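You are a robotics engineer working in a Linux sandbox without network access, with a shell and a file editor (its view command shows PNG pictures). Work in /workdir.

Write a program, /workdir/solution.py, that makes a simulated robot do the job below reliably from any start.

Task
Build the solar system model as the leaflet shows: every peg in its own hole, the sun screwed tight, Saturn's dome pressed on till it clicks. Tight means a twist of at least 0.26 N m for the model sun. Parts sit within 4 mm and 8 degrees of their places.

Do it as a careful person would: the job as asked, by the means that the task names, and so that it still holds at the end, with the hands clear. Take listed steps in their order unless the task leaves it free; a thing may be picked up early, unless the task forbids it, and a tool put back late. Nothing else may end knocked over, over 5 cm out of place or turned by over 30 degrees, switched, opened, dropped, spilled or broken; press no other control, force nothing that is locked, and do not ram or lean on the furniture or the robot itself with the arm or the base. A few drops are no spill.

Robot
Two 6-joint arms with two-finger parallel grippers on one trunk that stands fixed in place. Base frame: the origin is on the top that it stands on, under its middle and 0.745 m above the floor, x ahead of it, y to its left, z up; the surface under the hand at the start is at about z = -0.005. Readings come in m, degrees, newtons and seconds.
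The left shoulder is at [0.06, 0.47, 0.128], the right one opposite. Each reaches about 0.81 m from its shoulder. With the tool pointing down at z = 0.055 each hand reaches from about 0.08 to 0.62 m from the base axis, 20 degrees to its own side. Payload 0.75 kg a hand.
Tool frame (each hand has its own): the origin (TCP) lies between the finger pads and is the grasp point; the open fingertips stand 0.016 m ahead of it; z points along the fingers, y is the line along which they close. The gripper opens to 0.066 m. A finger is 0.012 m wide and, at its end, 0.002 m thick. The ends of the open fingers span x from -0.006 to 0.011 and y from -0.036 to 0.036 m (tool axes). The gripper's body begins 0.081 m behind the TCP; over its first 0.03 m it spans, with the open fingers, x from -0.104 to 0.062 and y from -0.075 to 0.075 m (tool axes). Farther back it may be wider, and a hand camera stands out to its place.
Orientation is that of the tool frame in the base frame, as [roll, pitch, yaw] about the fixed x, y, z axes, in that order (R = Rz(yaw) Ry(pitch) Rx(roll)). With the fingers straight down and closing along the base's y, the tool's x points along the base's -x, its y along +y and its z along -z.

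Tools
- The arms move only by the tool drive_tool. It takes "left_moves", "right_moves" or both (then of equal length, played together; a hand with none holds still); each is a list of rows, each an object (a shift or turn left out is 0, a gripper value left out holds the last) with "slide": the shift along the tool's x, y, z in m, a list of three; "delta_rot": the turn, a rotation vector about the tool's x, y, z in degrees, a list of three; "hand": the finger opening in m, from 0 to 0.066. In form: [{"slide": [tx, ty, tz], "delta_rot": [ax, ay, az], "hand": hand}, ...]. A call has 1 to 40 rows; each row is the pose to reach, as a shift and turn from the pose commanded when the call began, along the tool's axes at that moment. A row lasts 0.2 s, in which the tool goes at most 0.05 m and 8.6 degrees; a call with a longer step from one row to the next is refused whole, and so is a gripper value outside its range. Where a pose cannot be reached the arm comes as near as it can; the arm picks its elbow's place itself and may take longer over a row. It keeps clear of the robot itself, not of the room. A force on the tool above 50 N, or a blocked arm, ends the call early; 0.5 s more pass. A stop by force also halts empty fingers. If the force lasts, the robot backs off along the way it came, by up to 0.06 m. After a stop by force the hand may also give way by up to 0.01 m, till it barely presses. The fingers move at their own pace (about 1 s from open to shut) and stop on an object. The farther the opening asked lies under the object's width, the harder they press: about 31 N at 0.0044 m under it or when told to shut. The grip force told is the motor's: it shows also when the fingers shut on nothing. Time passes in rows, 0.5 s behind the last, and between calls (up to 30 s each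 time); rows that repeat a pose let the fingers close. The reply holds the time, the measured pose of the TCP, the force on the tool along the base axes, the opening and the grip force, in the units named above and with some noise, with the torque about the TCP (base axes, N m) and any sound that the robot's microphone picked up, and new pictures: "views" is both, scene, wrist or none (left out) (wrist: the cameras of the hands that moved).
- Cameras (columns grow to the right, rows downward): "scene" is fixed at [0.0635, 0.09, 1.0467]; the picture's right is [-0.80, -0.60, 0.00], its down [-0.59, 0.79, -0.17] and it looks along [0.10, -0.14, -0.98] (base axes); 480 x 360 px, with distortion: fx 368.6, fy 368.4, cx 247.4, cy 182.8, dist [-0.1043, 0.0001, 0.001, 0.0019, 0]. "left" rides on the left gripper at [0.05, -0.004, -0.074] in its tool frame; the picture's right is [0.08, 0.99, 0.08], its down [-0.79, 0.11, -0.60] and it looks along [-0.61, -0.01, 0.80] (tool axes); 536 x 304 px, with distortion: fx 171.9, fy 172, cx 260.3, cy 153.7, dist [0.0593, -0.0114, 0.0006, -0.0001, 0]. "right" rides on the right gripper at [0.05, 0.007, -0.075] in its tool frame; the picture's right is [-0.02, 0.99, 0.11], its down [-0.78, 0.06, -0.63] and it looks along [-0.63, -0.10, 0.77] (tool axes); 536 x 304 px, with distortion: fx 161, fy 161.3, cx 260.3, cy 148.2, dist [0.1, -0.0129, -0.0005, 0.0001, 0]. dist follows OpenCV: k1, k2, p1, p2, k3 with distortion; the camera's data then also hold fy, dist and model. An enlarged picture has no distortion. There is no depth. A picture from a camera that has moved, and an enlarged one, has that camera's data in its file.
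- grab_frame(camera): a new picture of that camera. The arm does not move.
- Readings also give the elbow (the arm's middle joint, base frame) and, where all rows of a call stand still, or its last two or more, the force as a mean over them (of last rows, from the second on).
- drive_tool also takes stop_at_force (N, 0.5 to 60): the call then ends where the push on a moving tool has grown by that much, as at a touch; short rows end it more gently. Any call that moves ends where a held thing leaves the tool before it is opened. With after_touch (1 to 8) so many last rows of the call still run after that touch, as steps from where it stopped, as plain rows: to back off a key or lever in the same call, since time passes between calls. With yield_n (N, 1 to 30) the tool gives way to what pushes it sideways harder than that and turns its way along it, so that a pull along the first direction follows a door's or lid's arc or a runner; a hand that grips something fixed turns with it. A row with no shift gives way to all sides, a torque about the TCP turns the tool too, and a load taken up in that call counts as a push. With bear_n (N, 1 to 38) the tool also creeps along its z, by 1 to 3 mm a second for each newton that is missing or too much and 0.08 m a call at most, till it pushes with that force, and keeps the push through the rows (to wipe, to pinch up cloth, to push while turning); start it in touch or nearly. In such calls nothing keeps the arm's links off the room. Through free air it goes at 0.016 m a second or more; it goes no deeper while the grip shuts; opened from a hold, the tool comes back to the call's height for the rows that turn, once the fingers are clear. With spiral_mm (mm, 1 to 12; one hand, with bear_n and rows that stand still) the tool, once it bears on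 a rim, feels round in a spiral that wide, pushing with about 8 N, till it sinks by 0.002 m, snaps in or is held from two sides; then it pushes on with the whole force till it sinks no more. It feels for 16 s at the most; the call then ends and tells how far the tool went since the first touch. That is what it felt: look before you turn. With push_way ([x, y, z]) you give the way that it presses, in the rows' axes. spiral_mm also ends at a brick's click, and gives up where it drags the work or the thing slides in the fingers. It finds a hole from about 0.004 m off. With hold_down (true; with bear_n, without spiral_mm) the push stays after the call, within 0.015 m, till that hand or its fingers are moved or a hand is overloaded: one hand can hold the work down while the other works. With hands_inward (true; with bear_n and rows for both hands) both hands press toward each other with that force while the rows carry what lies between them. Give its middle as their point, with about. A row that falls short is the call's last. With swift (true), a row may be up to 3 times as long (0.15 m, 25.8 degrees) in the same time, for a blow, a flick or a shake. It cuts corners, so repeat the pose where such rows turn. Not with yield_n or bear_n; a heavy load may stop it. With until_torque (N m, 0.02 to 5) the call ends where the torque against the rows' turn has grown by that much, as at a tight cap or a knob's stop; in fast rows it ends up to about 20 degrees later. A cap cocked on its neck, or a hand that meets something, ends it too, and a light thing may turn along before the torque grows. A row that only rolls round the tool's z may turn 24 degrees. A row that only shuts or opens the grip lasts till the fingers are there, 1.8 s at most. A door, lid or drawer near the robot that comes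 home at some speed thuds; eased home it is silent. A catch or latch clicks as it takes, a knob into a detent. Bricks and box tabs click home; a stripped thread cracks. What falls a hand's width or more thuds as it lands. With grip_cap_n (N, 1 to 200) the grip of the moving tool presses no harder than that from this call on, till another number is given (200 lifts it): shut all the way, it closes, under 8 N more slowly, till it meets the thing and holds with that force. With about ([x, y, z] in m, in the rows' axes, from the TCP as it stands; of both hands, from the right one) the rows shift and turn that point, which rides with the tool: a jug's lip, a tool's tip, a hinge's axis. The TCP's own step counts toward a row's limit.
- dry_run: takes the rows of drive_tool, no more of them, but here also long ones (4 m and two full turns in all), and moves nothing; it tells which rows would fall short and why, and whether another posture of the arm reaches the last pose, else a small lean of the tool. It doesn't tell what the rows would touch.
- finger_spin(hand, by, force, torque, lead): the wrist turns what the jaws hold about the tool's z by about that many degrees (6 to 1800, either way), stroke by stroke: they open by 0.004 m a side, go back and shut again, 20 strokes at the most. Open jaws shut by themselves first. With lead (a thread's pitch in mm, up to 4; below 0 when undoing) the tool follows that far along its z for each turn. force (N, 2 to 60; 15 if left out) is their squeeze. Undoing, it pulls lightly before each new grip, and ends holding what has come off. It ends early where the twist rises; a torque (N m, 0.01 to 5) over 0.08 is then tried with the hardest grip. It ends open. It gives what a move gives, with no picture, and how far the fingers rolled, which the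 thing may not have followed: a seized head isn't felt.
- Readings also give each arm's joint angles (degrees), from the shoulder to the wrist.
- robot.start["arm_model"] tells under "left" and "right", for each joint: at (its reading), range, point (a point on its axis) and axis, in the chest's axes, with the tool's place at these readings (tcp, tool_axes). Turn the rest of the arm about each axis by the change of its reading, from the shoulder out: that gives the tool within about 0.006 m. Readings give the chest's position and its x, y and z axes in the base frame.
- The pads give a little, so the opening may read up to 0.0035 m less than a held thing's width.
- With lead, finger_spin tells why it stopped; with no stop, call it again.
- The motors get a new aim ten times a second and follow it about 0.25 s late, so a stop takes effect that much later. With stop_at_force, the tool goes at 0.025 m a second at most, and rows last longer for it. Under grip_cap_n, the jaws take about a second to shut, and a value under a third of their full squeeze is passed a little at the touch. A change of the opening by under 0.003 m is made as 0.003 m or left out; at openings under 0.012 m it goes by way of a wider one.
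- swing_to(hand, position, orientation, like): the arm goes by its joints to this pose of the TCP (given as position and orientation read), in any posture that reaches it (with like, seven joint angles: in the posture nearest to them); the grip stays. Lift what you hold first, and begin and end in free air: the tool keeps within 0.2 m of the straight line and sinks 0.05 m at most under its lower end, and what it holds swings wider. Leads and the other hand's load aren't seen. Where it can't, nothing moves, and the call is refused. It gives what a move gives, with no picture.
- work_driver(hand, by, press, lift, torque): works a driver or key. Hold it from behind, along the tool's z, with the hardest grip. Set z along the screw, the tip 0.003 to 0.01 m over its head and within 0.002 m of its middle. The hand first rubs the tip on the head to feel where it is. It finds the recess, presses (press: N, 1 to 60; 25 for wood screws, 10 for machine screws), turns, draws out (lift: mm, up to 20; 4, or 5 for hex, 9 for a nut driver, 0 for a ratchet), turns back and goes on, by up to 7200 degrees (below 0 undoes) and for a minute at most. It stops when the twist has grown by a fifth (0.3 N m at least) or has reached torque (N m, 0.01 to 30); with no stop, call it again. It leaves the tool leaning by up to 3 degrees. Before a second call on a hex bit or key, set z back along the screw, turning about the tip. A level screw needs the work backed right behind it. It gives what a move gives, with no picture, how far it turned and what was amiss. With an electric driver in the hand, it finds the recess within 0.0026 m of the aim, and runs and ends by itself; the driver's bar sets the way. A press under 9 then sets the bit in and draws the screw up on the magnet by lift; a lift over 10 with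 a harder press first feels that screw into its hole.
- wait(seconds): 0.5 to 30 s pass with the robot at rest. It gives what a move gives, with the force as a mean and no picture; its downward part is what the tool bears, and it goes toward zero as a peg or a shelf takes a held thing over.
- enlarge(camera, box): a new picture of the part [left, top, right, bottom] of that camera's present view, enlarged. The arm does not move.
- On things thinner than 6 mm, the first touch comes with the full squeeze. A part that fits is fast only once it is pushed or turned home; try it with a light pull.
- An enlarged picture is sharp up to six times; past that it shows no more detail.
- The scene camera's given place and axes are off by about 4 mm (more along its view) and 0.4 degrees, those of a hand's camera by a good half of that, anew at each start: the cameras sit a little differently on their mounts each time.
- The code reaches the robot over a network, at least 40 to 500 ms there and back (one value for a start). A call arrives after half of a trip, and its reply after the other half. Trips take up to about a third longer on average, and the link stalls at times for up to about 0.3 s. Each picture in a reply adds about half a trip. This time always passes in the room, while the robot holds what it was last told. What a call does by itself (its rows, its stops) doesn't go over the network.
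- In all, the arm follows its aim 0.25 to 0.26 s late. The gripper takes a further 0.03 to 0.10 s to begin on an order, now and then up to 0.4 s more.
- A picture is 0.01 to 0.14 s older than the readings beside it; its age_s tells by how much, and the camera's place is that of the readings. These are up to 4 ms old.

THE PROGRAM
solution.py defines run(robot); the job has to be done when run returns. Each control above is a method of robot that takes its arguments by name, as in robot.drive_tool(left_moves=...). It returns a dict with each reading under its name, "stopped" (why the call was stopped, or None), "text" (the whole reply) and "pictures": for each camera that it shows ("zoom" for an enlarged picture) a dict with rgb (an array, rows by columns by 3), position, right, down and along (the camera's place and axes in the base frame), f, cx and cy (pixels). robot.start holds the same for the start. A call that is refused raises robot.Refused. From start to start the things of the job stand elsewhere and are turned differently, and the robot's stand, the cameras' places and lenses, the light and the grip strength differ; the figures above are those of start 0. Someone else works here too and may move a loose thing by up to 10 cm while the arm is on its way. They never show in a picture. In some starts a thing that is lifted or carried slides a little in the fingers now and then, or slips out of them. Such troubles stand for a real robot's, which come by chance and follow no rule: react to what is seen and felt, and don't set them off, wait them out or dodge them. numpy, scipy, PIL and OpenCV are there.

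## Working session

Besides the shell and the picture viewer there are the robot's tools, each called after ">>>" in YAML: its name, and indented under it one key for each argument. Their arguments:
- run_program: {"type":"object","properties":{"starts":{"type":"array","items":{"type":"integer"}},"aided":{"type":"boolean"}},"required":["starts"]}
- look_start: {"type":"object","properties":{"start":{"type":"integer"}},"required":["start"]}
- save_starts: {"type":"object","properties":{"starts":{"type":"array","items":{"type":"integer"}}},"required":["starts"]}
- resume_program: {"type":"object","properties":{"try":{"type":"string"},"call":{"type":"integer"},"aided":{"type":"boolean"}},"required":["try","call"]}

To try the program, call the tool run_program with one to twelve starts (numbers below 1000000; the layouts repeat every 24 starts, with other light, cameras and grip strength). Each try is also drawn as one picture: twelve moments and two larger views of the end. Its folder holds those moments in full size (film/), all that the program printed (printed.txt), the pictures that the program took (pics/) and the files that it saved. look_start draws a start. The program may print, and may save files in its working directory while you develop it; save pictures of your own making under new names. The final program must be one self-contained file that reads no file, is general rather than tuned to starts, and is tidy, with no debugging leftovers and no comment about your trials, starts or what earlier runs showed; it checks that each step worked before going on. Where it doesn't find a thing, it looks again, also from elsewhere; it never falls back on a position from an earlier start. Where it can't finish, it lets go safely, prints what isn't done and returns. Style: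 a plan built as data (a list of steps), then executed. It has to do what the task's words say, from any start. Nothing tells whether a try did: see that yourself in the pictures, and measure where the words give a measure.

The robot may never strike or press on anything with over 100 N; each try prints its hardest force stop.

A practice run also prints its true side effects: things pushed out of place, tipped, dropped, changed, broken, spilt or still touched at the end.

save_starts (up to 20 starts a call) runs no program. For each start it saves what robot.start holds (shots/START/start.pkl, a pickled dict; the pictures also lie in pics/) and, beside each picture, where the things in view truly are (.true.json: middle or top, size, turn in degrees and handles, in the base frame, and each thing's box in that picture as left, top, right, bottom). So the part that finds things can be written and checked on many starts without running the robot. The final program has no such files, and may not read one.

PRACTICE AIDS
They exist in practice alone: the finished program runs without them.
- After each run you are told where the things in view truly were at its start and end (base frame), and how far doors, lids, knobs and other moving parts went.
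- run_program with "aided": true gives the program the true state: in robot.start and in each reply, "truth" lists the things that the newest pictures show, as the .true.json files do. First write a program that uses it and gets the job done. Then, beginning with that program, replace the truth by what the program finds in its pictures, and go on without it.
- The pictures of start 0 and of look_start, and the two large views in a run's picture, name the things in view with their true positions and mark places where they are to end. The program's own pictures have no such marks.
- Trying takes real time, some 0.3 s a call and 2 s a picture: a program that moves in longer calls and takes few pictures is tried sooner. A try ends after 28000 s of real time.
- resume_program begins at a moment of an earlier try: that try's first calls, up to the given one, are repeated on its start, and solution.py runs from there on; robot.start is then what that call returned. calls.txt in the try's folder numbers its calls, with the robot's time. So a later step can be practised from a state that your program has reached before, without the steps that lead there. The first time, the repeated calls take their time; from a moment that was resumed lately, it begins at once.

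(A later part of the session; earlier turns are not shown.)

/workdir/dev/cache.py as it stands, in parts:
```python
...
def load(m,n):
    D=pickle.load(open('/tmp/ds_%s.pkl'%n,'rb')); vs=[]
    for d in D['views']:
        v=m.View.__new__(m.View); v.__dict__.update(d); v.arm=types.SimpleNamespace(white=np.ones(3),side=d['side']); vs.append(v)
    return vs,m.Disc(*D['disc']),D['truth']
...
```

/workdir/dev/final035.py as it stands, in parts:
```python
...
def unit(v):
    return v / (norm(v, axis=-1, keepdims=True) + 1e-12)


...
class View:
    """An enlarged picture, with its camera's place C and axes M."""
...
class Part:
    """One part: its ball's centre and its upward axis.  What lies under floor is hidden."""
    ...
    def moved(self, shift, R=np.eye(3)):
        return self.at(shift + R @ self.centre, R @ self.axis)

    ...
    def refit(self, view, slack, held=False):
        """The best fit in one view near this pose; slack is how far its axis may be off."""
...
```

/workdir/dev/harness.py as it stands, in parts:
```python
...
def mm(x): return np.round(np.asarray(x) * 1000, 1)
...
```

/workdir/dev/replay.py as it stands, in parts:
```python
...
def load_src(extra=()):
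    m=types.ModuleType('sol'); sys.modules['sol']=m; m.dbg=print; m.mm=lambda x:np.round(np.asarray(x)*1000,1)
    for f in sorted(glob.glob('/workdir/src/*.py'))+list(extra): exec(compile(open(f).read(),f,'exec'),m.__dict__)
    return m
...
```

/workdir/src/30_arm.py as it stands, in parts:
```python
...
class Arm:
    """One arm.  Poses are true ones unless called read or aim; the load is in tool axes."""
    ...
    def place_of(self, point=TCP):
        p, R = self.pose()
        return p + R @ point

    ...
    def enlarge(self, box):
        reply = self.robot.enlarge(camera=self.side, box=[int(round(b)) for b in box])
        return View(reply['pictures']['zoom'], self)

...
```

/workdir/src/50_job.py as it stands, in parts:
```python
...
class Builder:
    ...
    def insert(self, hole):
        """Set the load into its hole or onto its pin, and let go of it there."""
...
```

```bash
cd /workdir && for s in 162 153 156; do echo == $s; grep -v "down\|travel" runs/041_start$s/dbg.txt | sed -n '/fit bowl/,$p' | cut -c1-170 | grep -v "  disc\|carry\|shut"; done
```

```text
== 162
[643 z239 864s w1383] STEP fit bowl
[643 z239 864s w1384] MOVE bowl to bowl right cost 1.5 direct 1.5 tilt 16 axis in tool [-0.2756 -0.     -0.9613] [2. 0. 8.]
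[648 z240 881s w1399]   see bowl [ 0.2  0.3 -0.1] foot [ 0.   0.6 -0.1] tilt 0.3 match 0.76
[656 z241 891s w1413]   load [3.1 0.3 7.7] moved [ 0.7  0.3 -0.6] foot [ 0.7  1.  -0.6] match 0.83 0.031
[660 z243 898s w1429]   load [ 3.3 -0.2  7.6] moved [ 0.2 -0.5 -0.1] foot [ 0.3 -0.5 -0.1] match 0.75 0.031
[670 z243 914s w1452]   in 0 [  0.5   0.7 -14.2] of 13.4 [1.6, 1.0, 4.3]
[675 z245 919s w1466]   see bowl [-0.2 -0.5 -0.3] foot [-0.1 -0.4 -0.3] tilt 0.2 match 0.76
[675 z245 919s w1466] STEP fit ring
[675 z245 919s w1467] MOVE ring to ring right cost 1.4 direct 1.4 tilt 16 axis in tool [-0.2756 -0.     -0.9613] [2. 0. 8.]
[679 z246 929s w1475]   see ring [-0.5  0.9 -1.3] foot [-0.5  0.9 -1.3] tilt 0.1 match 0.96
[687 z247 940s w1492]   load [ 1.2 -0.2  7.8] moved [-0.  -0.2 -2.2] foot [-0.  -0.2 -2.2] match 0.95 0.0533
[693 z249 951s w1519]   see bowl [0.  0.1 0.3] foot [-0.1 -0.3  0.3] tilt 0.2 match 0.69
[694 z250 951s w1525]   load [ 1.1 -0.2  7.9] moved [-0.  -0.   0.1] foot [-0.  -0.   0.1] match 0.92 0.0533
[701 z250 966s w1544]   in 0 [ 0.9  1.8 -1.9] of 10.7 [4.2, 6.1, 6.3]
[705 z252 969s w1557]   see bowl [-0.1  0.  -0.2] foot [-0.1 -0.2 -0.2] tilt 0.1 match 0.64
[706 z253 969s w1562]   load [ 0.8 -0.3  7.9] moved [-0.4 -0.1  0. ] foot [-0.4 -0.1  0. ] match 0.93 0.0533
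[715 z253 985s w1586]   in 1 [ -0.3   0.6 -10.6] of 10.7 [1.6, 2.7, 1.5]
[720 z255 990s w1598]   see ring [ 0.3  0.9 -1.7] foot [ 0.3  0.9 -1.7] tilt 0.1 match 0.96
[720 z255 990s w1598] STEP fit dome
[720 z255 990s w1598] MOVE dome to dome right cost 4.1 direct 4.1 tilt 8 axis in tool [ 0.1386 -0.     -0.9903] [ 3.   0.  13.6]
[723 z256 1002s w1608]   see dome [ 0.4  1.3 -0.6] foot [ 0.4  1.3 -0.6] tilt 0.2 match 0.92
[731 z257 1012s w1623]   load [ 1.1  0.1 14.6] moved [-0.5  0.1 -0.2] foot [-0.5  0.1 -0.2] match 0.88 0.0313
[738 z259 1032s w1655]   see ring [-0.2 -0.7  0.1] foot [-0.2 -0.7  0.1] tilt 0.2 match 0.96
[739 z260 1032s w1660]   load [ 0.9  0.7 15.1] moved [-0.1  0.6  0.5] foot [-0.1  0.6  0.5] match 0.91 0.0313
[746 z260 1048s w1677]   in 0 [ 1.   0.7 -3.2] of 4.8 [2.4, 3.5, 2.5]
[747 z260 1049s w1680]    >> drive_tool None | heard: snap
[751 z262 1052s w1690]   see dome [0.  0.1 1.3] foot [0.1 0.1 1.3] tilt 0.4 match 0.93
[751 z262 1052s w1690] STEP click dome
[751 z262 1052s w1690] STEP straighten dome
[755 z264 1064s w1704]   see ring [-0.   0.8 -0.4] foot [ 0.   0.8 -0.4] tilt 0.1 match 0.87
[755 z264 1064s w1704] STEP review model
[755 z264 1064s w1704]   review sun [ 0.2  0.1 -6.8] 0.0
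[790 z293 1096s w1744]   review sun [ 0.   0.3 -7.3] 0.94
[790 z293 1096s w1744]   review venus [ 0.1  0.1 -1.3] 0.76
[790 z293 1096s w1744]   review mercury [-0.3  0.5 -1.2] 0.87
[790 z293 1096s w1744]   review mars [-0.3  0.2 -1.1] 0.85
[790 z293 1096s w1744]   review moon [-0.4  0.2 -1.1] 0.66
[790 z293 1096s w1744]   review earth [-0.3  0.3 -1.1] 0.81
[790 z293 1096s w1744]   review neptune [ 1.1  0.4 -2.2] 0.71
[790 z293 1096s w1745]   review uranus [ 0.4  0.1 -1.2] 0.85
[790 z293 1096s w1745]   review jupiter [ 0.4  0.7 -1.4] 0.82
[790 z293 1096s w1745]   review ring [ 0.2  0.4 -1.4] 0.79
[790 z293 1096s w1745]   review dome [0.1 0.4 0.5] 0.87
[791 z293 1107s w1752] end
== 153
[647 z241 854s w1325] STEP fit bowl
[647 z241 854s w1326] MOVE bowl to bowl right cost 0.7 direct 0.7 tilt 8 axis in tool [-0.1392 -0.     -0.9903] [2. 0. 8.]
[652 z242 870s w1340]   see bowl [ 0.5 -0.8 -0. ] foot [ 0.3 -0.6 -0. ] tilt 0.4 match 0.74
[660 z243 880s w1354]   load [2.5 0.1 7.1] moved [ 1.   0.1 -1.4] foot [ 1.3 -0.5 -1.5] match 0.78 0.0305
[665 z245 888s w1372]   load [3.3 0.7 8.4] moved [0.8 0.6 1.3] foot [1.1 0.8 1.3] match 0.71 0.0305
[672 z245 900s w1386]   in 0 [ 0.3 -0.2 -1.8] of 13.3 [0.3, 0.4, 9.8]
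[675 z247 901s w1397]   load [ 2.4 -0.2  6.7] moved [-0.9 -0.8 -1.7] foot [-0.9 -1.  -1.7] match 0.75 0.0305
[685 z247 916s w1415]   in 1 [  0.4  -0.1 -13.7] of 13.3 [1.1, 0.5, 11.9]
[690 z249 920s w1429]   see bowl [ 0.1  0.  -0.4] foot [ 0.1 -0.  -0.4] tilt 0.1 match 0.65
[699 z253 943s w1450] inspected bowl [360.4 -81.6  49.8] [ 0.0012 -0.0021  1.    ] 0.72 4
[699 z253 943s w1450] STEP fit ring
[699 z253 943s w1450] MOVE ring to ring right cost 0.6 direct 0.6 tilt 8 axis in tool [-0.1392 -0.     -0.9903] [2. 0. 8.]
[702 z254 955s w1461]   see ring [ 0.3 -0.1 -1.7] foot [ 0.3 -0.1 -1.7] tilt 0.1 match 0.92
[710 z255 965s w1476]   load [ 2.8 -0.1  7.2] moved [-0.1 -0.1 -0.5] foot [-0.  -0.1 -0.5] match 0.94 0.0538
[716 z257 975s w1500]   see bowl [ 0.1 -0.6  1.2] foot [-0.1 -0.5  1.2] tilt 0.4 match 0.63
[717 z258 975s w1505]   load [ 2.6 -0.2  6.6] moved [-0.2 -0.1 -0.6] foot [-0.2 -0.1 -0.6] match 0.94 0.0538
[726 z258 990s w1528]   in 0 [  0.6   0.9 -11.3] of 10.6 [0.5, 1.0, 5.5]
[731 z260 994s w1540]   see ring [ 0.4  1.3 -1.8] foot [ 0.5  1.3 -1.8] tilt 0.0 match 0.96
[731 z260 994s w1540] STEP fit dome
[731 z260 994s w1540] MOVE dome to dome right cost 0.5 direct 0.5 tilt 0 axis in tool [ 0.  0. -1.] [ 3.   0.  12.5]
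[734 z261 1007s w1551]   see dome [ 0.4  0.3 -0. ] foot [ 0.4  0.3 -0. ] tilt 0.3 match 0.92
[742 z262 1017s w1565]   load [ 3.   0.1 12.5] moved [-0.3  0.1 -0.2] foot [-0.3  0.2 -0.2] match 0.91 0.0314
[749 z264 1034s w1593]   see ring [-0.1 -0.7  0.1] foot [-0.1 -0.7  0.1] tilt 0.4 match 0.91
[750 z265 1034s w1597]   load [ 3.3  0.1 12. ] moved [ 0.3 -0.  -0.6] foot [ 0.3 -0.  -0.6] match 0.92 0.0314
[757 z265 1047s w1611]   in 0 [ 0.3  0.9 -3.5] of 4.8 [2.5, 3.7, 3.7]
[762 z267 1051s w1625]   see dome [-0.1 -0.2  0.3] foot [-0.1 -0.2  0.3] tilt 0.2 match 0.93
[762 z267 1051s w1625] STEP click dome
[764 z268 1060s w1633]   see dome [-0.6  0.1  0.5] foot [-0.6  0.1  0.5] tilt 0.2 match 0.95
[773 z268 1072s w1646]   press 8 [-0.7 -0.1 -0.6] [-1.4, 0.2, 11.6] 
[774 z268 1073s w1649]   press 12 [-1.9 -0.3 -0.8] [-1.0, -0.4, 16.7] 
[775 z268 1074s w1651]   press 16 [-2.6 -1.3 -1.1] [-2.7, -1.6, 19.2] 
[776 z268 1075s w1654]   press 20 [-3.3 -1.  -1.2] [-4.4, -4.5, 22.1] 
[777 z268 1076s w1657]    >> drive_tool None | heard: snap
[777 z268 1076s w1657]   press 24 [-1.9 -1.9 -1.7] [-4.8, -5.5, 26.4] snap
[780 z268 1082s w1670] STEP straighten dome
[783 z270 1083s w1677]   see ring [ 0.1 -0.4  0. ] foot [ 0.1 -0.4  0. ] tilt 0.4 match 0.89
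[783 z270 1083s w1677] STEP review model
[783 z270 1083s w1677]   review sun [-0.1  0.1 -7. ] 0.0
[816 z299 1108s w1710]   review sun [ 0.4 -0.3 -7.9] 0.94
[816 z299 1108s w1710]   review venus [ 0.  -1.  -2.6] 0.78
[816 z299 1108s w1710]   review mercury [-0.  -0.2 -2.1] 0.84
[816 z299 1108s w1710]   review mars [-0.2 -0.7 -2.1] 0.85
[816 z299 1108s w1710]   review moon [-0.   0.  -2.3] 0.75
[816 z299 1108s w1710]   review earth [ 0.1  0.3 -2.1] 0.79
[816 z299 1108s w1710]   review neptune [ 0.9 -0.6 -2. ] 0.73
[816 z299 1108s w1711]   review uranus [ 0.6 -1.2 -2.5] 0.75
[816 z299 1108s w1711]   review jupiter [ 0.5  0.  -1.8] 0.83
[816 z299 1108s w1711]   review ring [ 0.6 -1.  -1.4] 0.89
[816 z299 1108s w1711]   review dome [-1.1  1.5  2. ] 0.89
[817 z299 1115s w1716] end
== 156
[655 z243 886s w1362] STEP fit bowl
[655 z243 886s w1362] MOVE bowl to bowl right cost 2.0 direct 2.0 tilt 16 axis in tool [-0.2756 -0.     -0.9613] [2. 0. 8.]
[659 z243 901s w1374]    >> drive_tool None | heard: thud, thud, thud, thud
[660 z244 901s w1377]   see bowl [-3.3 -4.  -2.9] foot [ 4.3  7.4 -0.9] tilt 16.6 match 0.28
[660 z244 901s w1377] TROUBLE the bowl is not where it was
[660 z244 901s w1377] STEP fit bowl
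[693 z272 928s w1414] found bowl[478, -119, 18] t66 m0.78
[702 z276 960s w1442] inspected bowl [ 477.9 -119.4   17.6] [-0.7051 -0.5829  0.4037] 0.76 4
[702 z276 960s w1442] MOVE bowl to bowl right cost 11.6 direct 11.6 tilt 26 axis in tool [ 0.6428  0.     -0.766 ] [2. 0. 8.]
[705 z277 968s w1451]   see bowl [-0.9 -0.1  0.7] foot [-1.1  0.1  0.6] tilt 66.1 match 0.74
[713 z278 979s w1464]   load [3.9 0.3 8.4] moved [ 1.   0.3 -0.5] foot [ 0.8  0.2 -0.7] match 0.73 0.0306
[717 z280 990s w1486]   load [4.3 0.  8.6] moved [ 0.5 -0.3  0.3] foot [ 0.8 -0.4  0.5] match 0.69 0.0306
[724 z280 1003s w1500]   in 0 [ 1.6  0.8 -0.1] of 13.4 [-2.1, -2.9, 7.7]
[727 z282 1004s w1510]   load [ 4.2 -0.1  8.4] moved [-0.1 -0.1 -0.3] foot [-1.2 -0.4 -1.2] match 0.74 0.0306
[737 z282 1020s w1533]   in 1 [  0.3  -0.2 -13.4] of 13.4 [-1.9, -0.7, 6.4]
[742 z284 1025s w1547]   see bowl [ 0.  -0.5 -0.2] foot [ 0.1 -0.4 -0.2] tilt 0.1 match 0.75
[742 z284 1025s w1547] STEP fit ring
[742 z284 1025s w1547] MOVE ring to ring right cost 1.9 direct 1.9 tilt 16 axis in tool [-0.2756 -0.     -0.9613] [2. 0. 8.]
[746 z285 1036s w1557]   see ring [-0.3  0.9 -1.1] foot [-0.3  0.8 -1.1] tilt 0.1 match 0.96
[754 z286 1047s w1574]   load [2.  0.  7.4] moved [ 0.1  0.  -1.1] foot [ 0.1  0.  -1.1] match 0.94 0.0544
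[760 z288 1058s w1598]   see bowl [-0.1 -0.1 -0. ] foot [-0.1 -0.5 -0. ] tilt 0.1 match 0.67
[761 z289 1058s w1603]   load [ 1.2 -0.2  7.6] moved [-0.9 -0.3  0.2] foot [-0.9 -0.3  0.2] match 0.94 0.0544
[770 z289 1075s w1626]   in 0 [  1.3   0.4 -11.7] of 10.6 [3.6, 5.6, 2.7]
[775 z291 1080s w1639]   see ring [ 0.6  1.  -1.8] foot [ 0.6  1.  -1.8] tilt 0.1 match 0.96
[775 z291 1080s w1639] STEP fit dome
[775 z291 1080s w1640] MOVE dome to dome right cost 5.6 direct 5.6 tilt 16 axis in tool [-0.2696 -0.     -0.963 ] [ 3.   0.  14.7]
[778 z292 1089s w1648]   see dome [-0.2  0.8  0.2] foot [-0.2  0.8  0.2] tilt 0.2 match 0.96
[786 z293 1100s w1663]   load [ 4.6  0.2 15.6] moved [0.5 0.2 0. ] foot [ 0.5  0.2 -0. ] match 0.92 0.0315
[792 z295 1112s w1685]   see ring [-0.2 -0.4 -0.1] foot [-0.2 -0.4 -0.1] tilt 0.1 match 0.95
[793 z296 1112s w1690]   load [ 4.2  0.4 15.1] moved [-0.4  0.2 -0.4] foot [-0.4  0.2 -0.4] match 0.93 0.0315
[800 z296 1127s w1705]   in 0 [ 0.7  0.6 -2.8] of 4.8 [3.9, 3.4, 1.6]
[805 z298 1131s w1718]   see dome [0.  0.  0.6] foot [0.  0.  0.6] tilt 0.1 match 0.92
[805 z298 1131s w1718] STEP click dome
[809 z299 1145s w1730]   see dome [ 0.3 -0.1  0.1] foot [ 0.3 -0.1  0.1] tilt 0.1 match 0.93
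[818 z299 1157s w1743]    >> drive_tool None | heard: snap
[818 z299 1157s w1743]   press 8 [-1.4  1.1 -0.5] [1.0, -2.8, 11.6] snap
[821 z299 1162s w1751] STEP straighten dome
[824 z301 1163s w1755]   NO TRACK
[825 z302 1163s w1757]   see ring [ 0.7 -1.3  0.3] foot [ 0.7 -1.2  0.3] tilt 0.3 match 0.86
[825 z302 1163s w1757] STEP review model
[825 z302 1163s w1757]   review sun [ 0.1  0.  -6.9] 0.0
[858 z331 1190s w1793]   review sun [ 0.   0.  -7.6] 0.94
[858 z331 1190s w1793]   review venus [-0.1 -0.3 -1.6] 0.81
[858 z331 1190s w1793]   review mercury [ 0.1 -0.2 -1.6] 0.85
[858 z331 1190s w1793]   review mars [ 0.1 -0.2 -1.4] 0.81
[858 z331 1190s w1793]   review moon [-0.2  0.2 -1.7] 0.69
[858 z331 1190s w1793]   review earth [-0.   0.1 -1.5] 0.77
[858 z331 1190s w1793]   review neptune [ 1.2  0.2 -2.5] 0.71
[858 z331 1190s w1793]   review uranus [ 0.  -0.2 -1.3] 0.8
[858 z331 1190s w1793]   review jupiter [ 0.4  0.1 -1.9] 0.8
[858 z331 1190s w1793]   review ring [ 0.7 -0.  -1.6] 0.84
[858 z331 1190s w1794]   review dome [-0.1  0.2  0.3] 0.92
[859 z331 1201s w1801] end
```

```bash
cd /workdir && grep -n "" runs/041_start156/dbg.txt | sed -n '/STEP fit bowl/,+8p' | head -12 | cut -c1-200; python3 - <<'E'
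import pickle
L=pickle.load(open('/workdir/runs/041_start156/log.pkl','rb'))
for i in range(600,700):
    n,kw,r=L[i]
    t=[x for x in r.get('truth') or [] if 'bowl' in x['name']]
    if t or 654<i<661: print(i,n,r.get('time_s'),r.get('right_position'),r.get('left_position'),t and t[0].get('centre'),r.get('heard'))
E
cat runs/035_start156/printed.txt
```

```text
377:[655 z243 886s w1362] STEP fit bowl
378:[655 z243 886s w1362] MOVE bowl to bowl right cost 2.0 direct 2.0 tilt 16 axis in tool [-0.2756 -0.     -0.9613] [2. 0. 8.]
379:[655 z243 886s w1363]   travel [280. 450. 220.] (array([111.5, 220. ]), 40, 30) cost 0.111
380:[657 z243 896s w1369]   travel [349.5 -98.   92.5] (array([223.7, 137.2]), 40, 31) cost 0.137
381:[659 z243 901s w1374]    >> drive_tool None | heard: thud, thud, thud, thud
382:[660 z244 901s w1377]   see bowl [-3.3 -4.  -2.9] foot [ 4.3  7.4 -0.9] tilt 16.6 match 0.28
383:[660 z244 901s w1377] TROUBLE the bowl is not where it was
384:[660 z244 901s w1377] STEP fit bowl
385:[660 z244 901s w1377]   travel [353.4 -88.4 155.6] (array([ 97.9, 155.6]), 40, 33) cost 0.098
600 drive_tool 810.4 [0.2757, -0.4491, 0.2235] [0.3341, -0.0254, 0.0926] [0.351, -0.085, 0.031] None
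601 drive_tool 811.4 [0.2757, -0.4491, 0.2235] [0.3344, -0.0263, 0.0909] [0.351, -0.085, 0.031] None
602 drive_tool 812.6 [0.2757, -0.4491, 0.2235] [0.3329, -0.0252, 0.0844] [0.351, -0.085, 0.031] None
603 drive_tool 813.6 [0.2757, -0.4491, 0.2235] [0.3342, -0.0283, 0.0834] [0.351, -0.085, 0.031] None
604 drive_tool 814.7 [0.2757, -0.4491, 0.2235] [0.3337, -0.0276, 0.0776] [0.351, -0.085, 0.031] None
605 drive_tool 815.8 [0.2757, -0.4491, 0.2235] [0.3336, -0.0282, 0.074] [0.351, -0.085, 0.031] None
606 drive_tool 816.8 [0.2757, -0.4491, 0.2235] [0.334, -0.029, 0.0739] [0.351, -0.085, 0.031] None
607 drive_tool 818.5 [0.2757, -0.4491, 0.2235] [0.336, -0.0308, 0.1081] [0.351, -0.085, 0.031] None
608 enlarge None None None [0.351, -0.085, 0.031] None
609 enlarge None None None [0.351, -0.085, 0.031] None
610 drive_tool 823.3 [0.2757, -0.4491, 0.2235] [0.3336, -0.0278, 0.0921] [0.351, -0.085, 0.031] None
611 drive_tool 824.4 [0.2757, -0.4491, 0.2235] [0.3334, -0.0272, 0.0905] [0.351, -0.085, 0.031] None
612 drive_tool 825.5 [0.2757, -0.4491, 0.2235] [0.3344, -0.0267, 0.0852] [0.351, -0.085, 0.031] None
613 drive_tool 826.6 [0.2757, -0.4491, 0.2235] [0.3344, -0.0277, 0.0809] [0.351, -0.085, 0.031] None
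614 drive_tool 827.6 [0.2757, -0.4491, 0.2235] [0.3341, -0.0277, 0.0764] [0.351, -0.085, 0.031] None
615 drive_tool 828.7 [0.2757, -0.4491, 0.2235] [0.3339, -0.0277, 0.0715] [0.351, -0.085, 0.031] None
616 drive_tool 829.7 [0.2757, -0.4491, 0.2235] [0.3334, -0.0274, 0.0671] [0.351, -0.085, 0.031] None
617 drive_tool 830.8 [0.2757, -0.4491, 0.2235] [0.3335, -0.0272, 0.0644] [0.351, -0.085, 0.031] None
618 drive_tool 831.9 [0.2757, -0.4491, 0.2235] [0.3332, -0.0272, 0.0596] [0.351, -0.085, 0.031] None
619 drive_tool 832.9 [0.2757, -0.4491, 0.2235] [0.3333, -0.0275, 0.0596] [0.351, -0.085, 0.031] None
620 drive_tool 834.5 [0.2757, -0.4491, 0.2235] [0.3335, -0.0276, 0.0596] [0.351, -0.085, 0.031] None
621 drive_tool 835.6 [0.2757, -0.4491, 0.2235] [0.3337, -0.028, 0.0595] [0.351, -0.085, 0.031] None
622 drive_tool 837.6 [0.2757, -0.4491, 0.2235] [0.3303, -0.0233, 0.0852] [0.351, -0.085, 0.031] None
623 enlarge None None None [0.351, -0.085, 0.031] None
624 enlarge None None None [0.351, -0.085, 0.031] None
625 drive_tool 843.0 [0.2757, -0.4491, 0.2235] [0.331, -0.0236, 0.1095] [0.351, -0.085, 0.031] None
626 drive_tool 847.0 [0.2758, -0.4491, 0.2235] [0.4262, 0.3631, 0.1171] [0.351, -0.085, 0.031] None
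627 drive_tool 848.3 [0.2757, -0.4491, 0.2235] [0.4245, 0.3643, 0.0967] [0.351, -0.085, 0.031] None
628 enlarge None None None [0.351, -0.085, 0.031] None
629 drive_tool 851.5 [0.2757, -0.4491, 0.2235] [0.427, 0.3619, 0.0788] [0.351, -0.085, 0.031] None
630 drive_tool 852.5 [0.2757, -0.4491, 0.2235] [0.4279, 0.3608, 0.0724] [0.351, -0.085, 0.031] None
631 drive_tool 853.6 [0.2757, -0.4491, 0.2235] [0.4273, 0.3603, 0.0681] [0.351, -0.085, 0.031] None
632 drive_tool 854.7 [0.2757, -0.4491, 0.2235] [0.4278, 0.3576, 0.0618] [0.351, -0.085, 0.031] None
633 drive_tool 855.8 [0.2757, -0.4491, 0.2235] [0.4288, 0.3581, 0.0578] [0.351, -0.085, 0.031] None
634 drive_tool 857.5 [0.2757, -0.4491, 0.2235] [0.4284, 0.358, 0.0572] [0.351, -0.085, 0.031] None
635 drive_tool 859.2 [0.2757, -0.4491, 0.2235] [0.4337, 0.3578, 0.0915] [0.351, -0.085, 0.031] None
636 enlarge None None None [0.351, -0.085, 0.031] None
637 drive_tool 863.5 [0.2757, -0.4491, 0.2235] [0.4369, 0.3564, 0.1063] [0.351, -0.085, 0.031] None
638 drive_tool 866.1 [0.2757, -0.4491, 0.2235] [0.3866, 0.13, 0.1073] [0.351, -0.085, 0.031] None
639 enlarge None None None [0.351, -0.085, 0.031] None
640 enlarge None None None [0.351, -0.085, 0.031] None
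641 drive_tool 871.9 [0.2758, -0.4491, 0.2235] [0.3841, 0.1309, 0.0958] [0.351, -0.085, 0.031] None
642 drive_tool 873.0 [0.2757, -0.4491, 0.2235] [0.3856, 0.1301, 0.0933] [0.351, -0.085, 0.031] None
643 drive_tool 874.0 [0.2757, -0.4491, 0.2235] [0.3865, 0.1294, 0.0875] [0.351, -0.085, 0.031] None
644 drive_tool 875.1 [0.2757, -0.4491, 0.2235] [0.3856, 0.1296, 0.083] [0.351, -0.085, 0.031] None
645 drive_tool 876.1 [0.2757, -0.4491, 0.2235] [0.3864, 0.1298, 0.0788] [0.351, -0.085, 0.031] None
646 drive_tool 877.1 [0.2757, -0.4491, 0.2235] [0.3863, 0.1302, 0.074] [0.351, -0.085, 0.031] None
647 drive_tool 878.2 [0.2757, -0.4491, 0.2235] [0.3861, 0.1301, 0.0704] [0.351, -0.085, 0.031] None
648 drive_tool 879.3 [0.2757, -0.4491, 0.2235] [0.3859, 0.1302, 0.0661] [0.351, -0.085, 0.031] None
649 drive_tool 880.3 [0.2757, -0.4491, 0.2235] [0.3855, 0.1301, 0.0621] [0.351, -0.085, 0.031] None
650 drive_tool 881.4 [0.2757, -0.4491, 0.2235] [0.3854, 0.1302, 0.0606] [0.351, -0.085, 0.031] None
651 drive_tool 882.6 [0.2758, -0.4491, 0.2235] [0.3857, 0.1297, 0.0605] [0.351, -0.085, 0.031] None
652 drive_tool 883.6 [0.2757, -0.4491, 0.2235] [0.3868, 0.1288, 0.0605] [0.351, -0.085, 0.031] None
653 drive_tool 885.7 [0.2758, -0.4491, 0.2235] [0.3919, 0.1339, 0.0982] [0.351, -0.085, 0.031] None
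654 enlarge None None None [0.351, -0.085, 0.031] None
655 enlarge None None None [0.351, -0.085, 0.031] None
656 drive_tool 891.5 [0.2758, -0.4491, 0.2235] [0.3953, 0.1312, 0.1077] [0.351, -0.085, 0.031] None
657 drive_tool 896.1 [0.2758, -0.4491, 0.2235] [0.2734, 0.459, 0.222] [0.351, -0.085, 0.031] None
658 drive_tool 899.8 [0.3422, -0.0966, 0.136] [0.273, 0.459, 0.222] [0.351, -0.085, 0.031] None
659 drive_tool 901.4 [0.3438, -0.0931, 0.0937] [0.273, 0.459, 0.222] [0.437, -0.092, 0.023] thud, thud, thud, thud
660 enlarge None None None [0.46, -0.1, 0.025] None
661 drive_tool 905.3 [0.3442, -0.0907, 0.0974] [0.273, 0.459, 0.222] [0.489, -0.105, 0.01] None
662 drive_tool 910.1 [0.3509, -0.084, 0.1547] [0.273, 0.459, 0.222] [0.489, -0.105, 0.01] None
663 enlarge None None None [0.489, -0.105, 0.01] None
664 enlarge None None None [0.489, -0.105, 0.01] None
665 enlarge None None None [0.489, -0.105, 0.01] None
666 enlarge None None None [0.489, -0.105, 0.01] None
667 enlarge None None None [0.489, -0.105, 0.01] None
668 enlarge None None None [0.489, -0.105, 0.01] None
669 enlarge None None None [0.489, -0.105, 0.01] None
670 drive_tool 916.3 [0.3469, -0.1078, 0.1483] [0.273, 0.459, 0.222] [0.489, -0.105, 0.01] None
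671 enlarge None None None [0.489, -0.105, 0.01] None
672 enlarge None None None [0.489, -0.105, 0.01] None
673 enlarge None None None [0.489, -0.105, 0.01] None
674 enlarge None None None [0.489, -0.105, 0.01] None
675 enlarge None None None [0.489, -0.105, 0.01] None
676 enlarge None None None [0.489, -0.105, 0.01] None
677 enlarge None None None [0.489, -0.105, 0.01] None
678 drive_tool 921.4 [0.3289, -0.0988, 0.1515] [0.273, 0.459, 0.222] [0.489, -0.105, 0.01] None
679 enlarge None None None [0.489, -0.105, 0.01] None
680 enlarge None None None [0.489, -0.105, 0.01] None
681 enlarge None None None [0.489, -0.105, 0.01] None
682 enlarge None None None [0.489, -0.105, 0.01] None
683 enlarge None None None [0.489, -0.105, 0.01] None
684 enlarge None None None [0.489, -0.105, 0.01] None
685 enlarge None None None [0.489, -0.105, 0.01] None
686 drive_tool 927.9 [0.3509, -0.0847, 0.1557] [0.273, 0.459, 0.222] [0.489, -0.105, 0.01] None
687 enlarge None None None [0.489, -0.105, 0.01] None
688 enlarge None None None [0.489, -0.105, 0.01] None
689 enlarge None None None [0.489, -0.105, 0.01] None
690 enlarge None None None [0.489, -0.105, 0.01] None
691 enlarge None None None [0.489, -0.105, 0.01] None
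692 enlarge None None None [0.489, -0.105, 0.01] None
693 enlarge None None None [0.489, -0.105, 0.01] None
694 drive_tool 943.4 [0.4606, -0.1093, 0.0992] [0.273, 0.459, 0.222] [0.489, -0.105, 0.01] None
695 drive_tool 945.0 [0.4743, -0.1138, 0.0928] [0.273, 0.459, 0.222] [0.489, -0.105, 0.01] None
696 enlarge None None None [0.489, -0.105, 0.01] None
697 drive_tool 949.9 [0.4743, -0.142, 0.0819] [0.273, 0.459, 0.222] [0.489, -0.105, 0.01] None
698 enlarge None None None [0.489, -0.105, 0.01] None
699 drive_tool 953.7 [0.4517, -0.1279, 0.0881] [0.273, 0.459, 0.222] [0.489, -0.105, 0.01] None
Trouble: the moon is out of its place
Trouble: the moon is out of its place
Trouble: the moon is out of its place
Trouble: the moon is out of its place
Trouble: the moon is out of its place
Not done: review model
```

```bash
cd /workdir && cat > solution.py <<'E'
def run(robot):
    r = robot.start
    print({k: v for k, v in r.items() if k.startswith('right_')})
    r = robot.grab_frame(camera='right')
    for t in r.get('truth') or []:
        if 'saturn' in t['name']: print(t)
    robot.enlarge(camera='right', box=[200, 130, 330, 230])
E
grep -h "in [0-9] .* of 4\.[5-9]" runs/0[23]*/dbg.txt | awk '{print}' | sed 's/.*in \([0-9]\) \[\(.*\)\] of.*/\1 \2/' | awk '{print $1, $4}' | sort -k2 -n | awk '{printf "%s:%s ", $1, $2}'
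```

```text
1:-5.7 1:-5.6 2:-5.4 0:-5.3 0:-5. 0:-4.9 0:-4.9 0:-4.9 0:-4.8 0:-4.8 0:-4.8 0:-4.8 0:-4.8 0:-4.8 0:-4.8 0:-4.7 0:-4.7 0:-4.7 0:-4.7 0:-4.6 0:-4.6 0:-4.6 0:-4.6 0:-4.5 0:-4.5 0:-4.5 0:-4.5 0:-4.5 0:-4.5 0:-4.5 0:-4.4 0:-4.4 0:-4.4 0:-4.4 1:-4.4 0:-4.3 0:-4.3 0:-4.3 0:-4.3 0:-4.3 0:-4.3 0:-4.3 0:-4.3 0:-4.3 1:-4.3 0:-4.2 0:-4.2 0:-4.2 0:-4.2 1:-4.2 0:-4.1 0:-4.1 0:-4.1 0:-4. 0:-4. 0:-4. 0:-4. 0:-3.9 0:-3.9 0:-3.9 0:-3.9 0:-3.8 0:-3.7 0:-3.7 0:-3.7 0:-3.6 0:-3.6 0:-3.6 0:-3.6 0:-3.5 0:-3.4 0:-3.3 1:-3.3 0:-3.2 0:-3.1 0:-3. 1:-2.9 0:-2.8 0:-2.8 2:-2.8 2:-2.5 0:-2.3 0:-1.8 0:-1.6 0:-1.6 0:-1.2 7:-0.8 1:-0.7 0:-0.3 5:0.1 0:0.3 0:0.7 1:0.8 0:1.1 1:3.9 
```

>>> resume_program:
  try: "035_start162"
  call: 799
  aided: true

```text
start 162: the program ran to its end; ended at 1147 s after 2 calls; force stops 0; side effects: planets dome is still touched; picture: runs/042_start162/film.png
truly, at the start (base frame, m): model mercury middle [0.304, -0.309, 0.017], turned -99.0 degrees; model venus middle [0.351, 0.224, 0.025], turned 101.0 degrees; model earth middle [0.218, -0.152, 0.026], turned -152.0 degrees; model jupiter middle [0.457, 0.328, 0.033], turned -178.0 degrees; saturn bowl middle [0.352, -0.127, 0.027], turned -73.0 degrees; model uranus middle [0.276, 0.273, 0.029], turned 104.0 degrees; model neptune middle [0.305, 0.346, 0.028], turned 164.0 degrees; saturn ring middle [0.337, -0.211, 0.011], turned 78.0 degrees; model sun middle [0.428, -0.063, 0.019], turned 72.0 degrees; saturn dome middle [0.419, -0.208, 0.021], turned -88.0 degrees; orbit disc middle [0.333, 0.049, 0.013], turned -88.0 degrees; cream work board middle [0.333, 0.049, 0.004], turned -88.0 degrees; solar system leaflet middle [0.598, 0.028, 0.125], turned -86.0 degrees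; pink t-shirt middle [0.38, -0.424, 0.024], its own corners (two of the hem, then the upper outer ends) [[0.387, -0.503, -0.007], [0.376, -0.432, -0.007], [0.477, -0.372, -0.007], [0.305, -0.482, -0.007]], the middle of its top edge [0.399, -0.34, -0.003], 20% lying open
truly, at the end (base frame, m): model mercury middle [0.293, 0.064, 0.028], turned 148.0 degrees; model venus middle [0.31, 0.003, 0.03], turned -162.0 degrees; model earth middle [0.313, 0.107, 0.031], turned -88.0 degrees; model mars middle [0.269, 0.023, 0.029], turned 81.0 degrees; model jupiter middle [0.385, 0.112, 0.038], turned 124.0 degrees; saturn bowl middle [0.4, -0.009, 0.032], turned -103.0 degrees; model uranus middle [0.33, -0.045, 0.033], turned -157.0 degrees; model neptune middle [0.437, 0.061, 0.033], turned -152.0 degrees; saturn ring middle [0.4, -0.008, 0.052], turned 16.0 degrees; model sun middle [0.335, 0.05, 0.046], turned 139.0 degrees; saturn dome middle [0.4, -0.006, 0.071], turned -100.0 degrees; orbit disc middle [0.335, 0.05, 0.013], turned -88.0 degrees; cream work board middle [0.334, 0.05, 0.004], turned -88.0 degrees; solar system leaflet middle [0.598, 0.028, 0.125], turned -86.0 degrees; teal work board middle [0.323, 0.049, -0.254], turned -88.0 degrees; pink t-shirt middle [0.38, -0.424, 0.024], its own corners (two of the hem, then the upper outer ends) [[0.387, -0.503, -0.007], [0.376, -0.432, -0.007], [0.477, -0.372, -0.007], [0.305, -0.482, -0.007]], the middle of its top edge [0.399, -0.34, -0.003], 20% lying open
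{'right_position': [0.3951, 0.0005, 0.0785], 'right_orientation': [178.4, -11.2, 73.8], 'right_ft_force': [6.0, 7.4, 6.5], 'right_wrist_torque': [-0.12, 0.08, -0.02], 'right_grip_width': 0.0313, 'right_gripper_force': 32.8, 'right_joint angles': [53.7, 41.1, 0.0, 56.7, 2.4, 71.2, 159.5], 'right_elbow': [0.203, -0.2749, 0.3148]}
{'name': 'saturn bowl', 'centre': [0.4, -0.009, 0.032], 'size': [0.033, 0.033, 0.059], 'yaw': -103.0, 'tilt': 3, 'foot_top_z': [0.001, 0.062]}
{'name': 'saturn ring', 'centre': [0.4, -0.008, 0.052], 'size': [0.054, 0.054, 0.004], 'yaw': 16.0, 'tilt': 3, 'foot_top_z': [0.048, 0.056]}
{'name': 'saturn dome', 'centre': [0.4, -0.006, 0.071], 'size': [0.031, 0.033, 0.02], 'yaw': -100.0, 'tilt': 1, 'foot_top_z': [0.061, 0.082]}
```

```bash
cd /workdir && python3 dev/final.py >/dev/null; for s in 040_start162 041_start162; do echo == $s; sed -n '/STEP fit ring/,/STEP click/p' runs/$s/dbg.txt | grep "down\| in [0-9]\|shut" | cut -c1-150; done; python3 - <<'E'
import pickle,numpy as np
np.set_printoptions(precision=2,suppress=True)
L=pickle.load(open('/workdir/runs/041_start162/log.pkl','rb'))
for i in list(range(694,716))+list(range(739,748)):
    n,kw,r=L[i]
    if n!='enlarge': print(i,r['right_joint angles'],r['right_position'],r['right_ft_force'])
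E
```

```text
== 040_start162
[226 z168 236s w351]     down 15.0 [ 0.6 -0.3 -0.5] [1.2, 0.0, 1.8] [0 0 0 0 0 1]
[227 z168 237s w352]     down 10.0 [ 0.3 -0.1  0.8] [1.2, 0.2, 2.3] [0 0 0 0 0 1]
[228 z168 238s w353]     down 5.0 [-1.   0.6  0.9] [0.8, 0.4, 1.6] [0 0 0 0 0 1]
[229 z168 239s w353]     down 0.0 [-0.5 -0.5  1. ] [1.6, 1.3, 2.5] [0 0 0 0 0 1]
[230 z168 241s w357]   shut 0.053 0.0563 [-2.5, -1.5, 1.5]
[241 z172 264s w413]     down 18.0 [-1.  -0.3 -1.8] [2.9, 4.1, 1.2] [1 1 0 0 0 1]
[242 z172 265s w414]     down 13.0 [0.2 0.9 1.7] [3.2, 3.9, 1.8] [1 1 0 0 0 1]
[243 z172 266s w416]     down 8.0 [-0.  -0.1  0.9] [2.5, 4.2, 1.4] [1 1 0 0 0 1]
[244 z172 268s w418]     down 3.0 [ 0.9 -0.   1.9] [2.4, 3.0, 1.9] [1 1 0 0 0 1]
[245 z172 269s w420]     down -2.0 [-0.3 -0.2  0.9] [3.2, 5.1, 2.6] [1 1 0 0 0 1]
[246 z172 270s w423]     down -6.0 [0.9 0.9 4.4] [5.4, 6.1, 5.4] [1 1 0 0 0 1]
[247 z172 271s w426]     down -10.0 [2.1 2.5 8. ] [4.5, 5.7, 6.4] [1 1 0 0 0 1]
[247 z172 271s w426]   in 0 [ 2.1  2.5 -2. ] of 10.7 [4.5, 5.7, 6.4]
[254 z175 284s w456]     down 18.0 [-0.4 -0.8 -0.5] [2.5, 2.3, 0.8] [1 1 0 0 0 1]
[255 z175 285s w458]     down 13.0 [-0.6 -0.4  1.6] [3.7, 4.8, 0.1] [1 1 0 0 0 1]
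[256 z175 286s w460]     down 8.0 [-1.5 -0.2 -2.6] [3.5, 5.7, 1.2] [1 1 0 0 0 1]
[257 z175 287s w461]     down 3.0 [-0.7  0.6 -0.2] [4.7, 5.5, 1.2] [1 1 0 0 0 1]
[258 z175 288s w463]     down -2.0 [-0.3  0.5  1.3] [1.7, 2.9, 1.2] [1 1 0 0 0 1]
[259 z175 289s w465]     down -6.0 [0.9 1.4 3.9] [2.7, 3.3, 1.4] [1 1 0 0 0 1]
[260 z175 290s w467]     down -10.0 [0.7 1.3 2.7] [2.4, 3.3, 1.5] [1 1 0 0 0 1]
[261 z175 291s w470]     down -14.0 [0.8 1.  2.3] [4.8, 6.0, 5.1] [1 1 0 0 0 1]
[261 z175 291s w470]   in 1 [  0.5   0.6 -11.7] of 10.7 [4.8, 6.0, 5.1]
[271 z178 313s w499]     down 15.0 [ 0.4  0.3 -0. ] [-3.8, -3.3, 0.4] [1 0 1 0 0 1]
[272 z178 314s w500]     down 10.0 [0.3 0.4 0.8] [-2.6, -2.2, 1.0] [1 0 1 0 0 1]
[273 z178 315s w501]     down 5.0 [1.8 0.7 2.3] [-1.7, -1.5, 1.4] [1 0 1 0 0 1]
[274 z178 316s w502]     down 0.0 [-0.1  0.7  1.6] [-2.1, -0.9, 1.5] [1 0 1 0 0 1]
[275 z178 318s w504]   shut 0.0316 0.0325 [-0.1, -0.9, 1.2]
[287 z182 348s w553]     down 18.0 [-1.1 -0.7 -4.3] [5.7, 6.5, 1.6] [1 1 0 0 0 1]
[288 z182 349s w554]     down 13.0 [-1.3 -1.  -0.9] [4.1, 6.1, 2.0] [1 1 0 0 0 1]
[289 z182 350s w556]     down 8.0 [-0.4 -1.1 -3.3] [4.8, 7.6, 0.3] [1 1 0 0 0 1]
[290 z182 351s w557]     down 3.0 [ 0.3 -0.2  0.4] [4.5, 6.0, 2.1] [1 1 0 0 0 1]
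[291 z182 352s w558]     down -2.0 [0.6 0.7 2.8] [4.0, 4.3, 1.4] [1 1 0 0 0 1]
[292 z182 353s w560]     down -6.0 [0.5 0.7 3.2] [1.9, 4.3, 2.3] [1 1 0 0 0 1]
[293 z182 355s w564]   in 0 [-0.3 -0.2 -6.1] of 4.8 [-2.5, -3.1, 7.5]
== 041_start162
[681 z246 934s w1479]     down 15.0 [ 0.1  0.2 -1. ] [1.8, 0.2, 2.0] [0 0 0 0 0 1]
[682 z246 935s w1479]     down 10.0 [ 0.3 -0.9  0.2] [0.4, -0.5, 1.9] [0 0 0 0 0 1]
[683 z246 936s w1480]     down 5.0 [ 0.1 -0.1 -0.1] [0.9, 1.0, 1.8] [0 0 0 0 0 1]
[684 z246 937s w1481]     down 0.0 [ 1.5 -0.3  1.7] [0.4, 1.0, 2.2] [0 0 0 0 0 1]
[685 z246 938s w1485]   shut 0.0533 0.0563 [1.3, -0.1, 4.3]
[696 z250 960s w1534]     down 18.0 [-0.2  0.2 -0.9] [2.1, 3.8, 0.5] [1 1 0 0 0 1]
[697 z250 962s w1535]     down 13.0 [0.1 0.6 2.5] [1.7, 2.0, 1.9] [1 1 0 0 0 1]
[698 z250 963s w1537]     down 8.0 [1.  0.1 0.9] [2.9, 3.1, 1.4] [1 1 0 0 0 1]
[699 z250 964s w1539]     down 3.0 [ 0.1 -1.1 -1.4] [2.6, 3.3, 0.7] [1 1 0 0 0 1]
[700 z250 965s w1541]     down -2.0 [0.4 0.8 0.3] [4.2, 5.2, 3.5] [1 1 0 0 0 1]
[701 z250 966s w1544]     down -6.0 [0.9 1.8 4.1] [4.2, 6.1, 6.3] [1 1 0 0 0 1]
[701 z250 966s w1544]   in 0 [ 0.9  1.8 -1.9] of 10.7 [4.2, 6.1, 6.3]
[708 z253 978s w1571]     down 18.0 [-0.9 -1.  -0.6] [3.2, 5.6, 1.9] [1 1 0 0 0 1]
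[709 z253 979s w1573]     down 13.0 [ 0.3 -0.   2. ] [3.1, 4.1, 2.1] [1 1 0 0 0 1]
[710 z253 980s w1574]     down 8.0 [ 0.1  0.7 -0.3] [2.8, 5.1, 0.4] [1 1 0 0 0 1]
[711 z253 981s w1576]     down 3.0 [-0.4  0.3  1. ] [2.4, 4.5, 2.3] [1 1 0 0 0 1]
[712 z253 982s w1578]     down -2.0 [ 0.3 -0.4  1.1] [2.6, 3.4, 1.8] [1 1 0 0 0 1]
[713 z253 983s w1581]     down -6.0 [0.1 1.2 3.6] [2.1, 3.2, 2.1] [1 1 0 0 0 1]
[714 z253 984s w1583]     down -10.0 [0.2 0.4 2.5] [1.9, 2.7, 1.4] [1 1 0 0 0 1]
[715 z253 985s w1586]     down -14.0 [-0.3  0.6  3.4] [1.6, 2.7, 1.5] [1 1 0 0 0 1]
[715 z253 985s w1586]   in 1 [ -0.3   0.6 -10.6] of 10.7 [1.6, 2.7, 1.5]
[725 z256 1007s w1611]     down 15.0 [-0.6 -1.1 -1.1] [-3.5, -2.1, 0.9] [1 0 1 0 0 1]
[726 z256 1008s w1612]     down 10.0 [ 0.6 -1.3 -0.1] [-2.7, -2.0, 1.6] [1 0 1 0 0 1]
[727 z256 1009s w1613]     down 5.0 [2.1 1.6 2.6] [-0.3, 0.5, 1.7] [1 0 1 0 0 1]
[728 z256 1010s w1614]     down 0.0 [1.4 1.2 1.3] [-0.1, 0.8, 2.2] [1 0 1 0 0 1]
[729 z256 1011s w1616]   shut 0.0313 0.0325 [1.0, 1.2, 4.1]
[741 z260 1043s w1669]     down 18.0 [-0.4 -1.  -4.9] [4.1, 7.6, 0.6] [1 1 0 0 0 1]
[742 z260 1044s w1670]     down 13.0 [-0.3 -1.1 -1.8] [1.4, 3.1, 0.5] [1 1 0 0 0 1]
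[743 z260 1045s w1672]     down 8.0 [0.4 0.3 3. ] [2.4, 5.3, 2.3] [1 1 0 0 0 1]
[744 z260 1046s w1673]     down 3.0 [-0.1  0.1  1.6] [2.6, 5.7, 1.8] [1 1 0 0 0 1]
[745 z260 1047s w1675]     down -2.0 [-0.2  0.2  2.8] [3.7, 4.2, 2.0] [1 1 0 0 0 1]
[746 z260 1048s w1677]     down -6.0 [1.  0.7 2.8] [2.4, 3.5, 2.5] [1 1 0 0 0 1]
[746 z260 1048s w1677]   in 0 [ 1.   0.7 -3.2] of 4.8 [2.4, 3.5, 2.5]
695 [53.4, 35.3, 0.0, 65.3, 4.8, 61.6, -22.2] [0.392, 0.003, 0.0935] [6.8, 9.4, 0.3]
696 [53.4, 35.3, 0.0, 65.6, 5.1, 61.8, -22.4] [0.3908, 0.0019, 0.0916] [2.1, 3.8, 0.5]
697 [53.4, 35.3, 0.0, 66.0, 5.1, 61.2, -22.3] [0.391, 0.0022, 0.09] [1.7, 2.0, 1.9]
698 [53.4, 35.3, 0.0, 67.2, 4.8, 59.6, -22.3] [0.3918, 0.0018, 0.0835] [2.9, 3.1, 1.4]
699 [53.4, 35.4, 0.0, 68.6, 5.0, 58.1, -22.3] [0.3909, 0.0005, 0.0762] [2.6, 3.3, 0.7]
700 [53.4, 35.4, 0.0, 69.4, 5.3, 56.6, -22.4] [0.3911, 0.0023, 0.073] [4.2, 5.2, 3.5]
701 [53.4, 35.2, 0.0, 69.8, 5.5, 55.7, -22.6] [0.3915, 0.0032, 0.0729] [4.2, 6.1, 6.3]
702 [53.4, 34.4, 0.0, 64.2, 4.9, 62.9, -22.1] [0.3929, 0.0039, 0.1088] [-1.2, 0.0, -4.1]
703 [54.2, 38.2, 0.0, 56.3, 4.7, 66.7, -21.0] [0.3966, 0.0219, 0.1153] [-6.7, -8.4, -1.8]
707 [53.5, 34.4, 0.0, 66.6, 4.7, 61.7, -22.3] [0.389, -0.0012, 0.0945] [7.3, 10.6, 0.1]
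708 [53.5, 34.4, 0.0, 67.2, 4.9, 60.5, -22.3] [0.3896, 0.0003, 0.0918] [3.2, 5.6, 1.9]
709 [53.5, 34.5, 0.0, 67.7, 4.8, 59.2, -22.3] [0.3907, 0.0012, 0.0896] [3.1, 4.1, 2.1]
710 [53.5, 34.5, 0.0, 69.2, 5.2, 57.3, -22.4] [0.3904, 0.0018, 0.0823] [2.8, 5.1, 0.4]
711 [53.5, 34.5, 0.0, 70.0, 5.2, 56.4, -22.4] [0.3899, 0.0014, 0.0786] [2.4, 4.5, 2.3]
712 [53.5, 34.5, 0.0, 70.9, 5.0, 55.1, -22.5] [0.3905, 0.0007, 0.0738] [2.6, 3.4, 1.8]
713 [53.5, 34.5, 0.0, 71.4, 5.5, 54.2, -22.7] [0.3902, 0.0021, 0.0724] [2.1, 3.2, 2.1]
714 [53.5, 34.5, 0.0, 72.3, 5.4, 53.0, -22.7] [0.3902, 0.0013, 0.0673] [1.9, 2.7, 1.4]
715 [53.5, 34.6, 0.0, 73.1, 5.6, 51.9, -22.9] [0.3897, 0.0014, 0.0642] [1.6, 2.7, 1.5]
740 [56.7, 39.6, 0.0, 54.6, -4.6, 73.7, -151.9] [0.39, 0.0048, 0.1042] [-6.6, -8.8, -1.7]
741 [56.7, 39.8, 0.0, 56.2, -4.5, 72.8, -151.9] [0.3884, 0.0022, 0.0939] [4.1, 7.6, 0.6]
742 [56.7, 39.8, 0.0, 56.5, -4.5, 72.4, -151.9] [0.3884, 0.0021, 0.0921] [1.4, 3.1, 0.5]
743 [56.7, 39.8, 0.0, 56.6, -4.5, 72.0, -151.9] [0.389, 0.0034, 0.0919] [2.4, 5.3, 2.3]
744 [56.7, 39.8, 0.0, 57.8, -4.5, 70.7, -151.9] [0.3885, 0.0032, 0.0855] [2.6, 5.7, 1.8]
745 [56.7, 39.9, 0.0, 58.5, -4.5, 69.8, -151.9] [0.3883, 0.0032, 0.0817] [3.7, 4.2, 2.0]
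746 [56.7, 39.9, 0.0, 59.2, -4.7, 68.6, -151.9] [0.3893, 0.0037, 0.0778] [2.4, 3.5, 2.5]
747 [56.7, 39.9, 0.0, 59.1, -4.7, 69.1, -151.9] [0.389, 0.003, 0.0789] [-5.6, -9.1, -1.7]
```

```bash
cd /workdir && export OMP_NUM_THREADS=1 && cat > exp/d162.py <<'E'
import sys,json; sys.path.insert(0,'/workdir/dev')
from replay import *
m=load_src()
class R: start=pickle.load(open('/workdir/shots/162/start.pkl','rb'))
S=pickle.load(open('/workdir/runs/041_start162/sets.pkl','rb'))[-1]
arm=m.Arm(R,'right'); arm.opening=.0313; arm.error=S['errors'][1]; sc=S['disc'][2]
print(S['disc'])
def V(n):
    f='/workdir/runs/035_start162/pics/%03d_zoom'%n
    p=json.load(open(f+'.json')); p['rgb']=cv2.imread(f+'.png')[:,:,::-1].copy(); return m.View(p,arm)
ring=m.Part('ring',sc,np.array([.396,-.012,.052]))
for n in (793,805,817,829):
    v=V(n)
    for k in range(2): ring=ring.refit(v,.02)
    print(n,'ring',m.mm(ring.centre),ring.axis,ring.match)
    v=V(n+1); P,Rr=v.tool
    part=m.Part('dome',sc,P+Rr@[.003,0,.0136],Rr@m.unit(np.array([.1386,0,-.99])))
    for k in range(2): part=part.refit(v,.02,held=True)
    load=part.moved(-Rr.T@P,Rr.T)
    print(n+1,m.mm(load.centre),load.axis,part.match)
    if n==793:
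        arm.reply=dict(R.start,right_position=[0.3951, 0.0005, 0.0785],right_orientation=[178.4, -11.2, 73.8])
        print('   foot - ring',m.mm(arm.place_of(load.foot)-ring.centre))
E
python3 exp/d162.py; ls runs/035_start162/pics | sed -n '/^7[5-9]/p;/^8[0-4]/p' | grep png | tr '\n' ' '; ls runs/042_start162/pics
```

```text
(array([0.3274, 0.0481, 0.0171]), np.float64(-1.5507024016349673), np.float64(0.9604355165293933))
793 ring [394.2 -14.5  51.9] [0.0008 0.0012 1.    ] 0.9581589958158996
794 [ 3.8  0.  13. ] [ 0.1255 -0.0237 -0.9918] 0.9429657794676806
   foot - ring [0.9 5.  9.7]
805 ring [394.1 -14.8  51.8] [ 0.0059 -0.0001  1.    ] 0.9596774193548387
806 [ 3.9  0.  12.8] [ 0.1289 -0.0215 -0.9914] 0.9467680608365019
817 ring [393.7 -14.9  51.8] [ 0.0045 -0.0016  1.    ] 0.959349593495935
818 [ 3.9  0.  12.8] [ 0.1282 -0.0208 -0.9915] 0.9391634980988594
829 ring [393.7 -14.9  51.8] [0.0088 0.0046 1.    ] 0.9588477366255144
830 [ 3.9  0.1 12.9] [ 0.1201 -0.0229 -0.9925] 0.8
752_zoom.png 757_zoom.png 758_zoom.png 759_zoom.png 773_zoom.png 774_zoom.png 777_zoom.png 785_zoom.png 792_zoom.png 793_zoom.png 794_zoom.png 804_zoom.png 805_zoom.png 806_zoom.png 816_zoom.png 817_zoom.png 818_zoom.png 829_zoom.png 830_zoom.png 831_zoom.png 845_zoom.png 846_zoom.png 847_zoom.png 856_right.json
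856_right.png
857_zoom.json
857_zoom.png
```

```bash
cd /workdir && cat > solution.py <<'E'
def run(robot):
    print({k: v for k, v in robot.start.items() if k.startswith('right_')})
E
```

```text
(no output)
```

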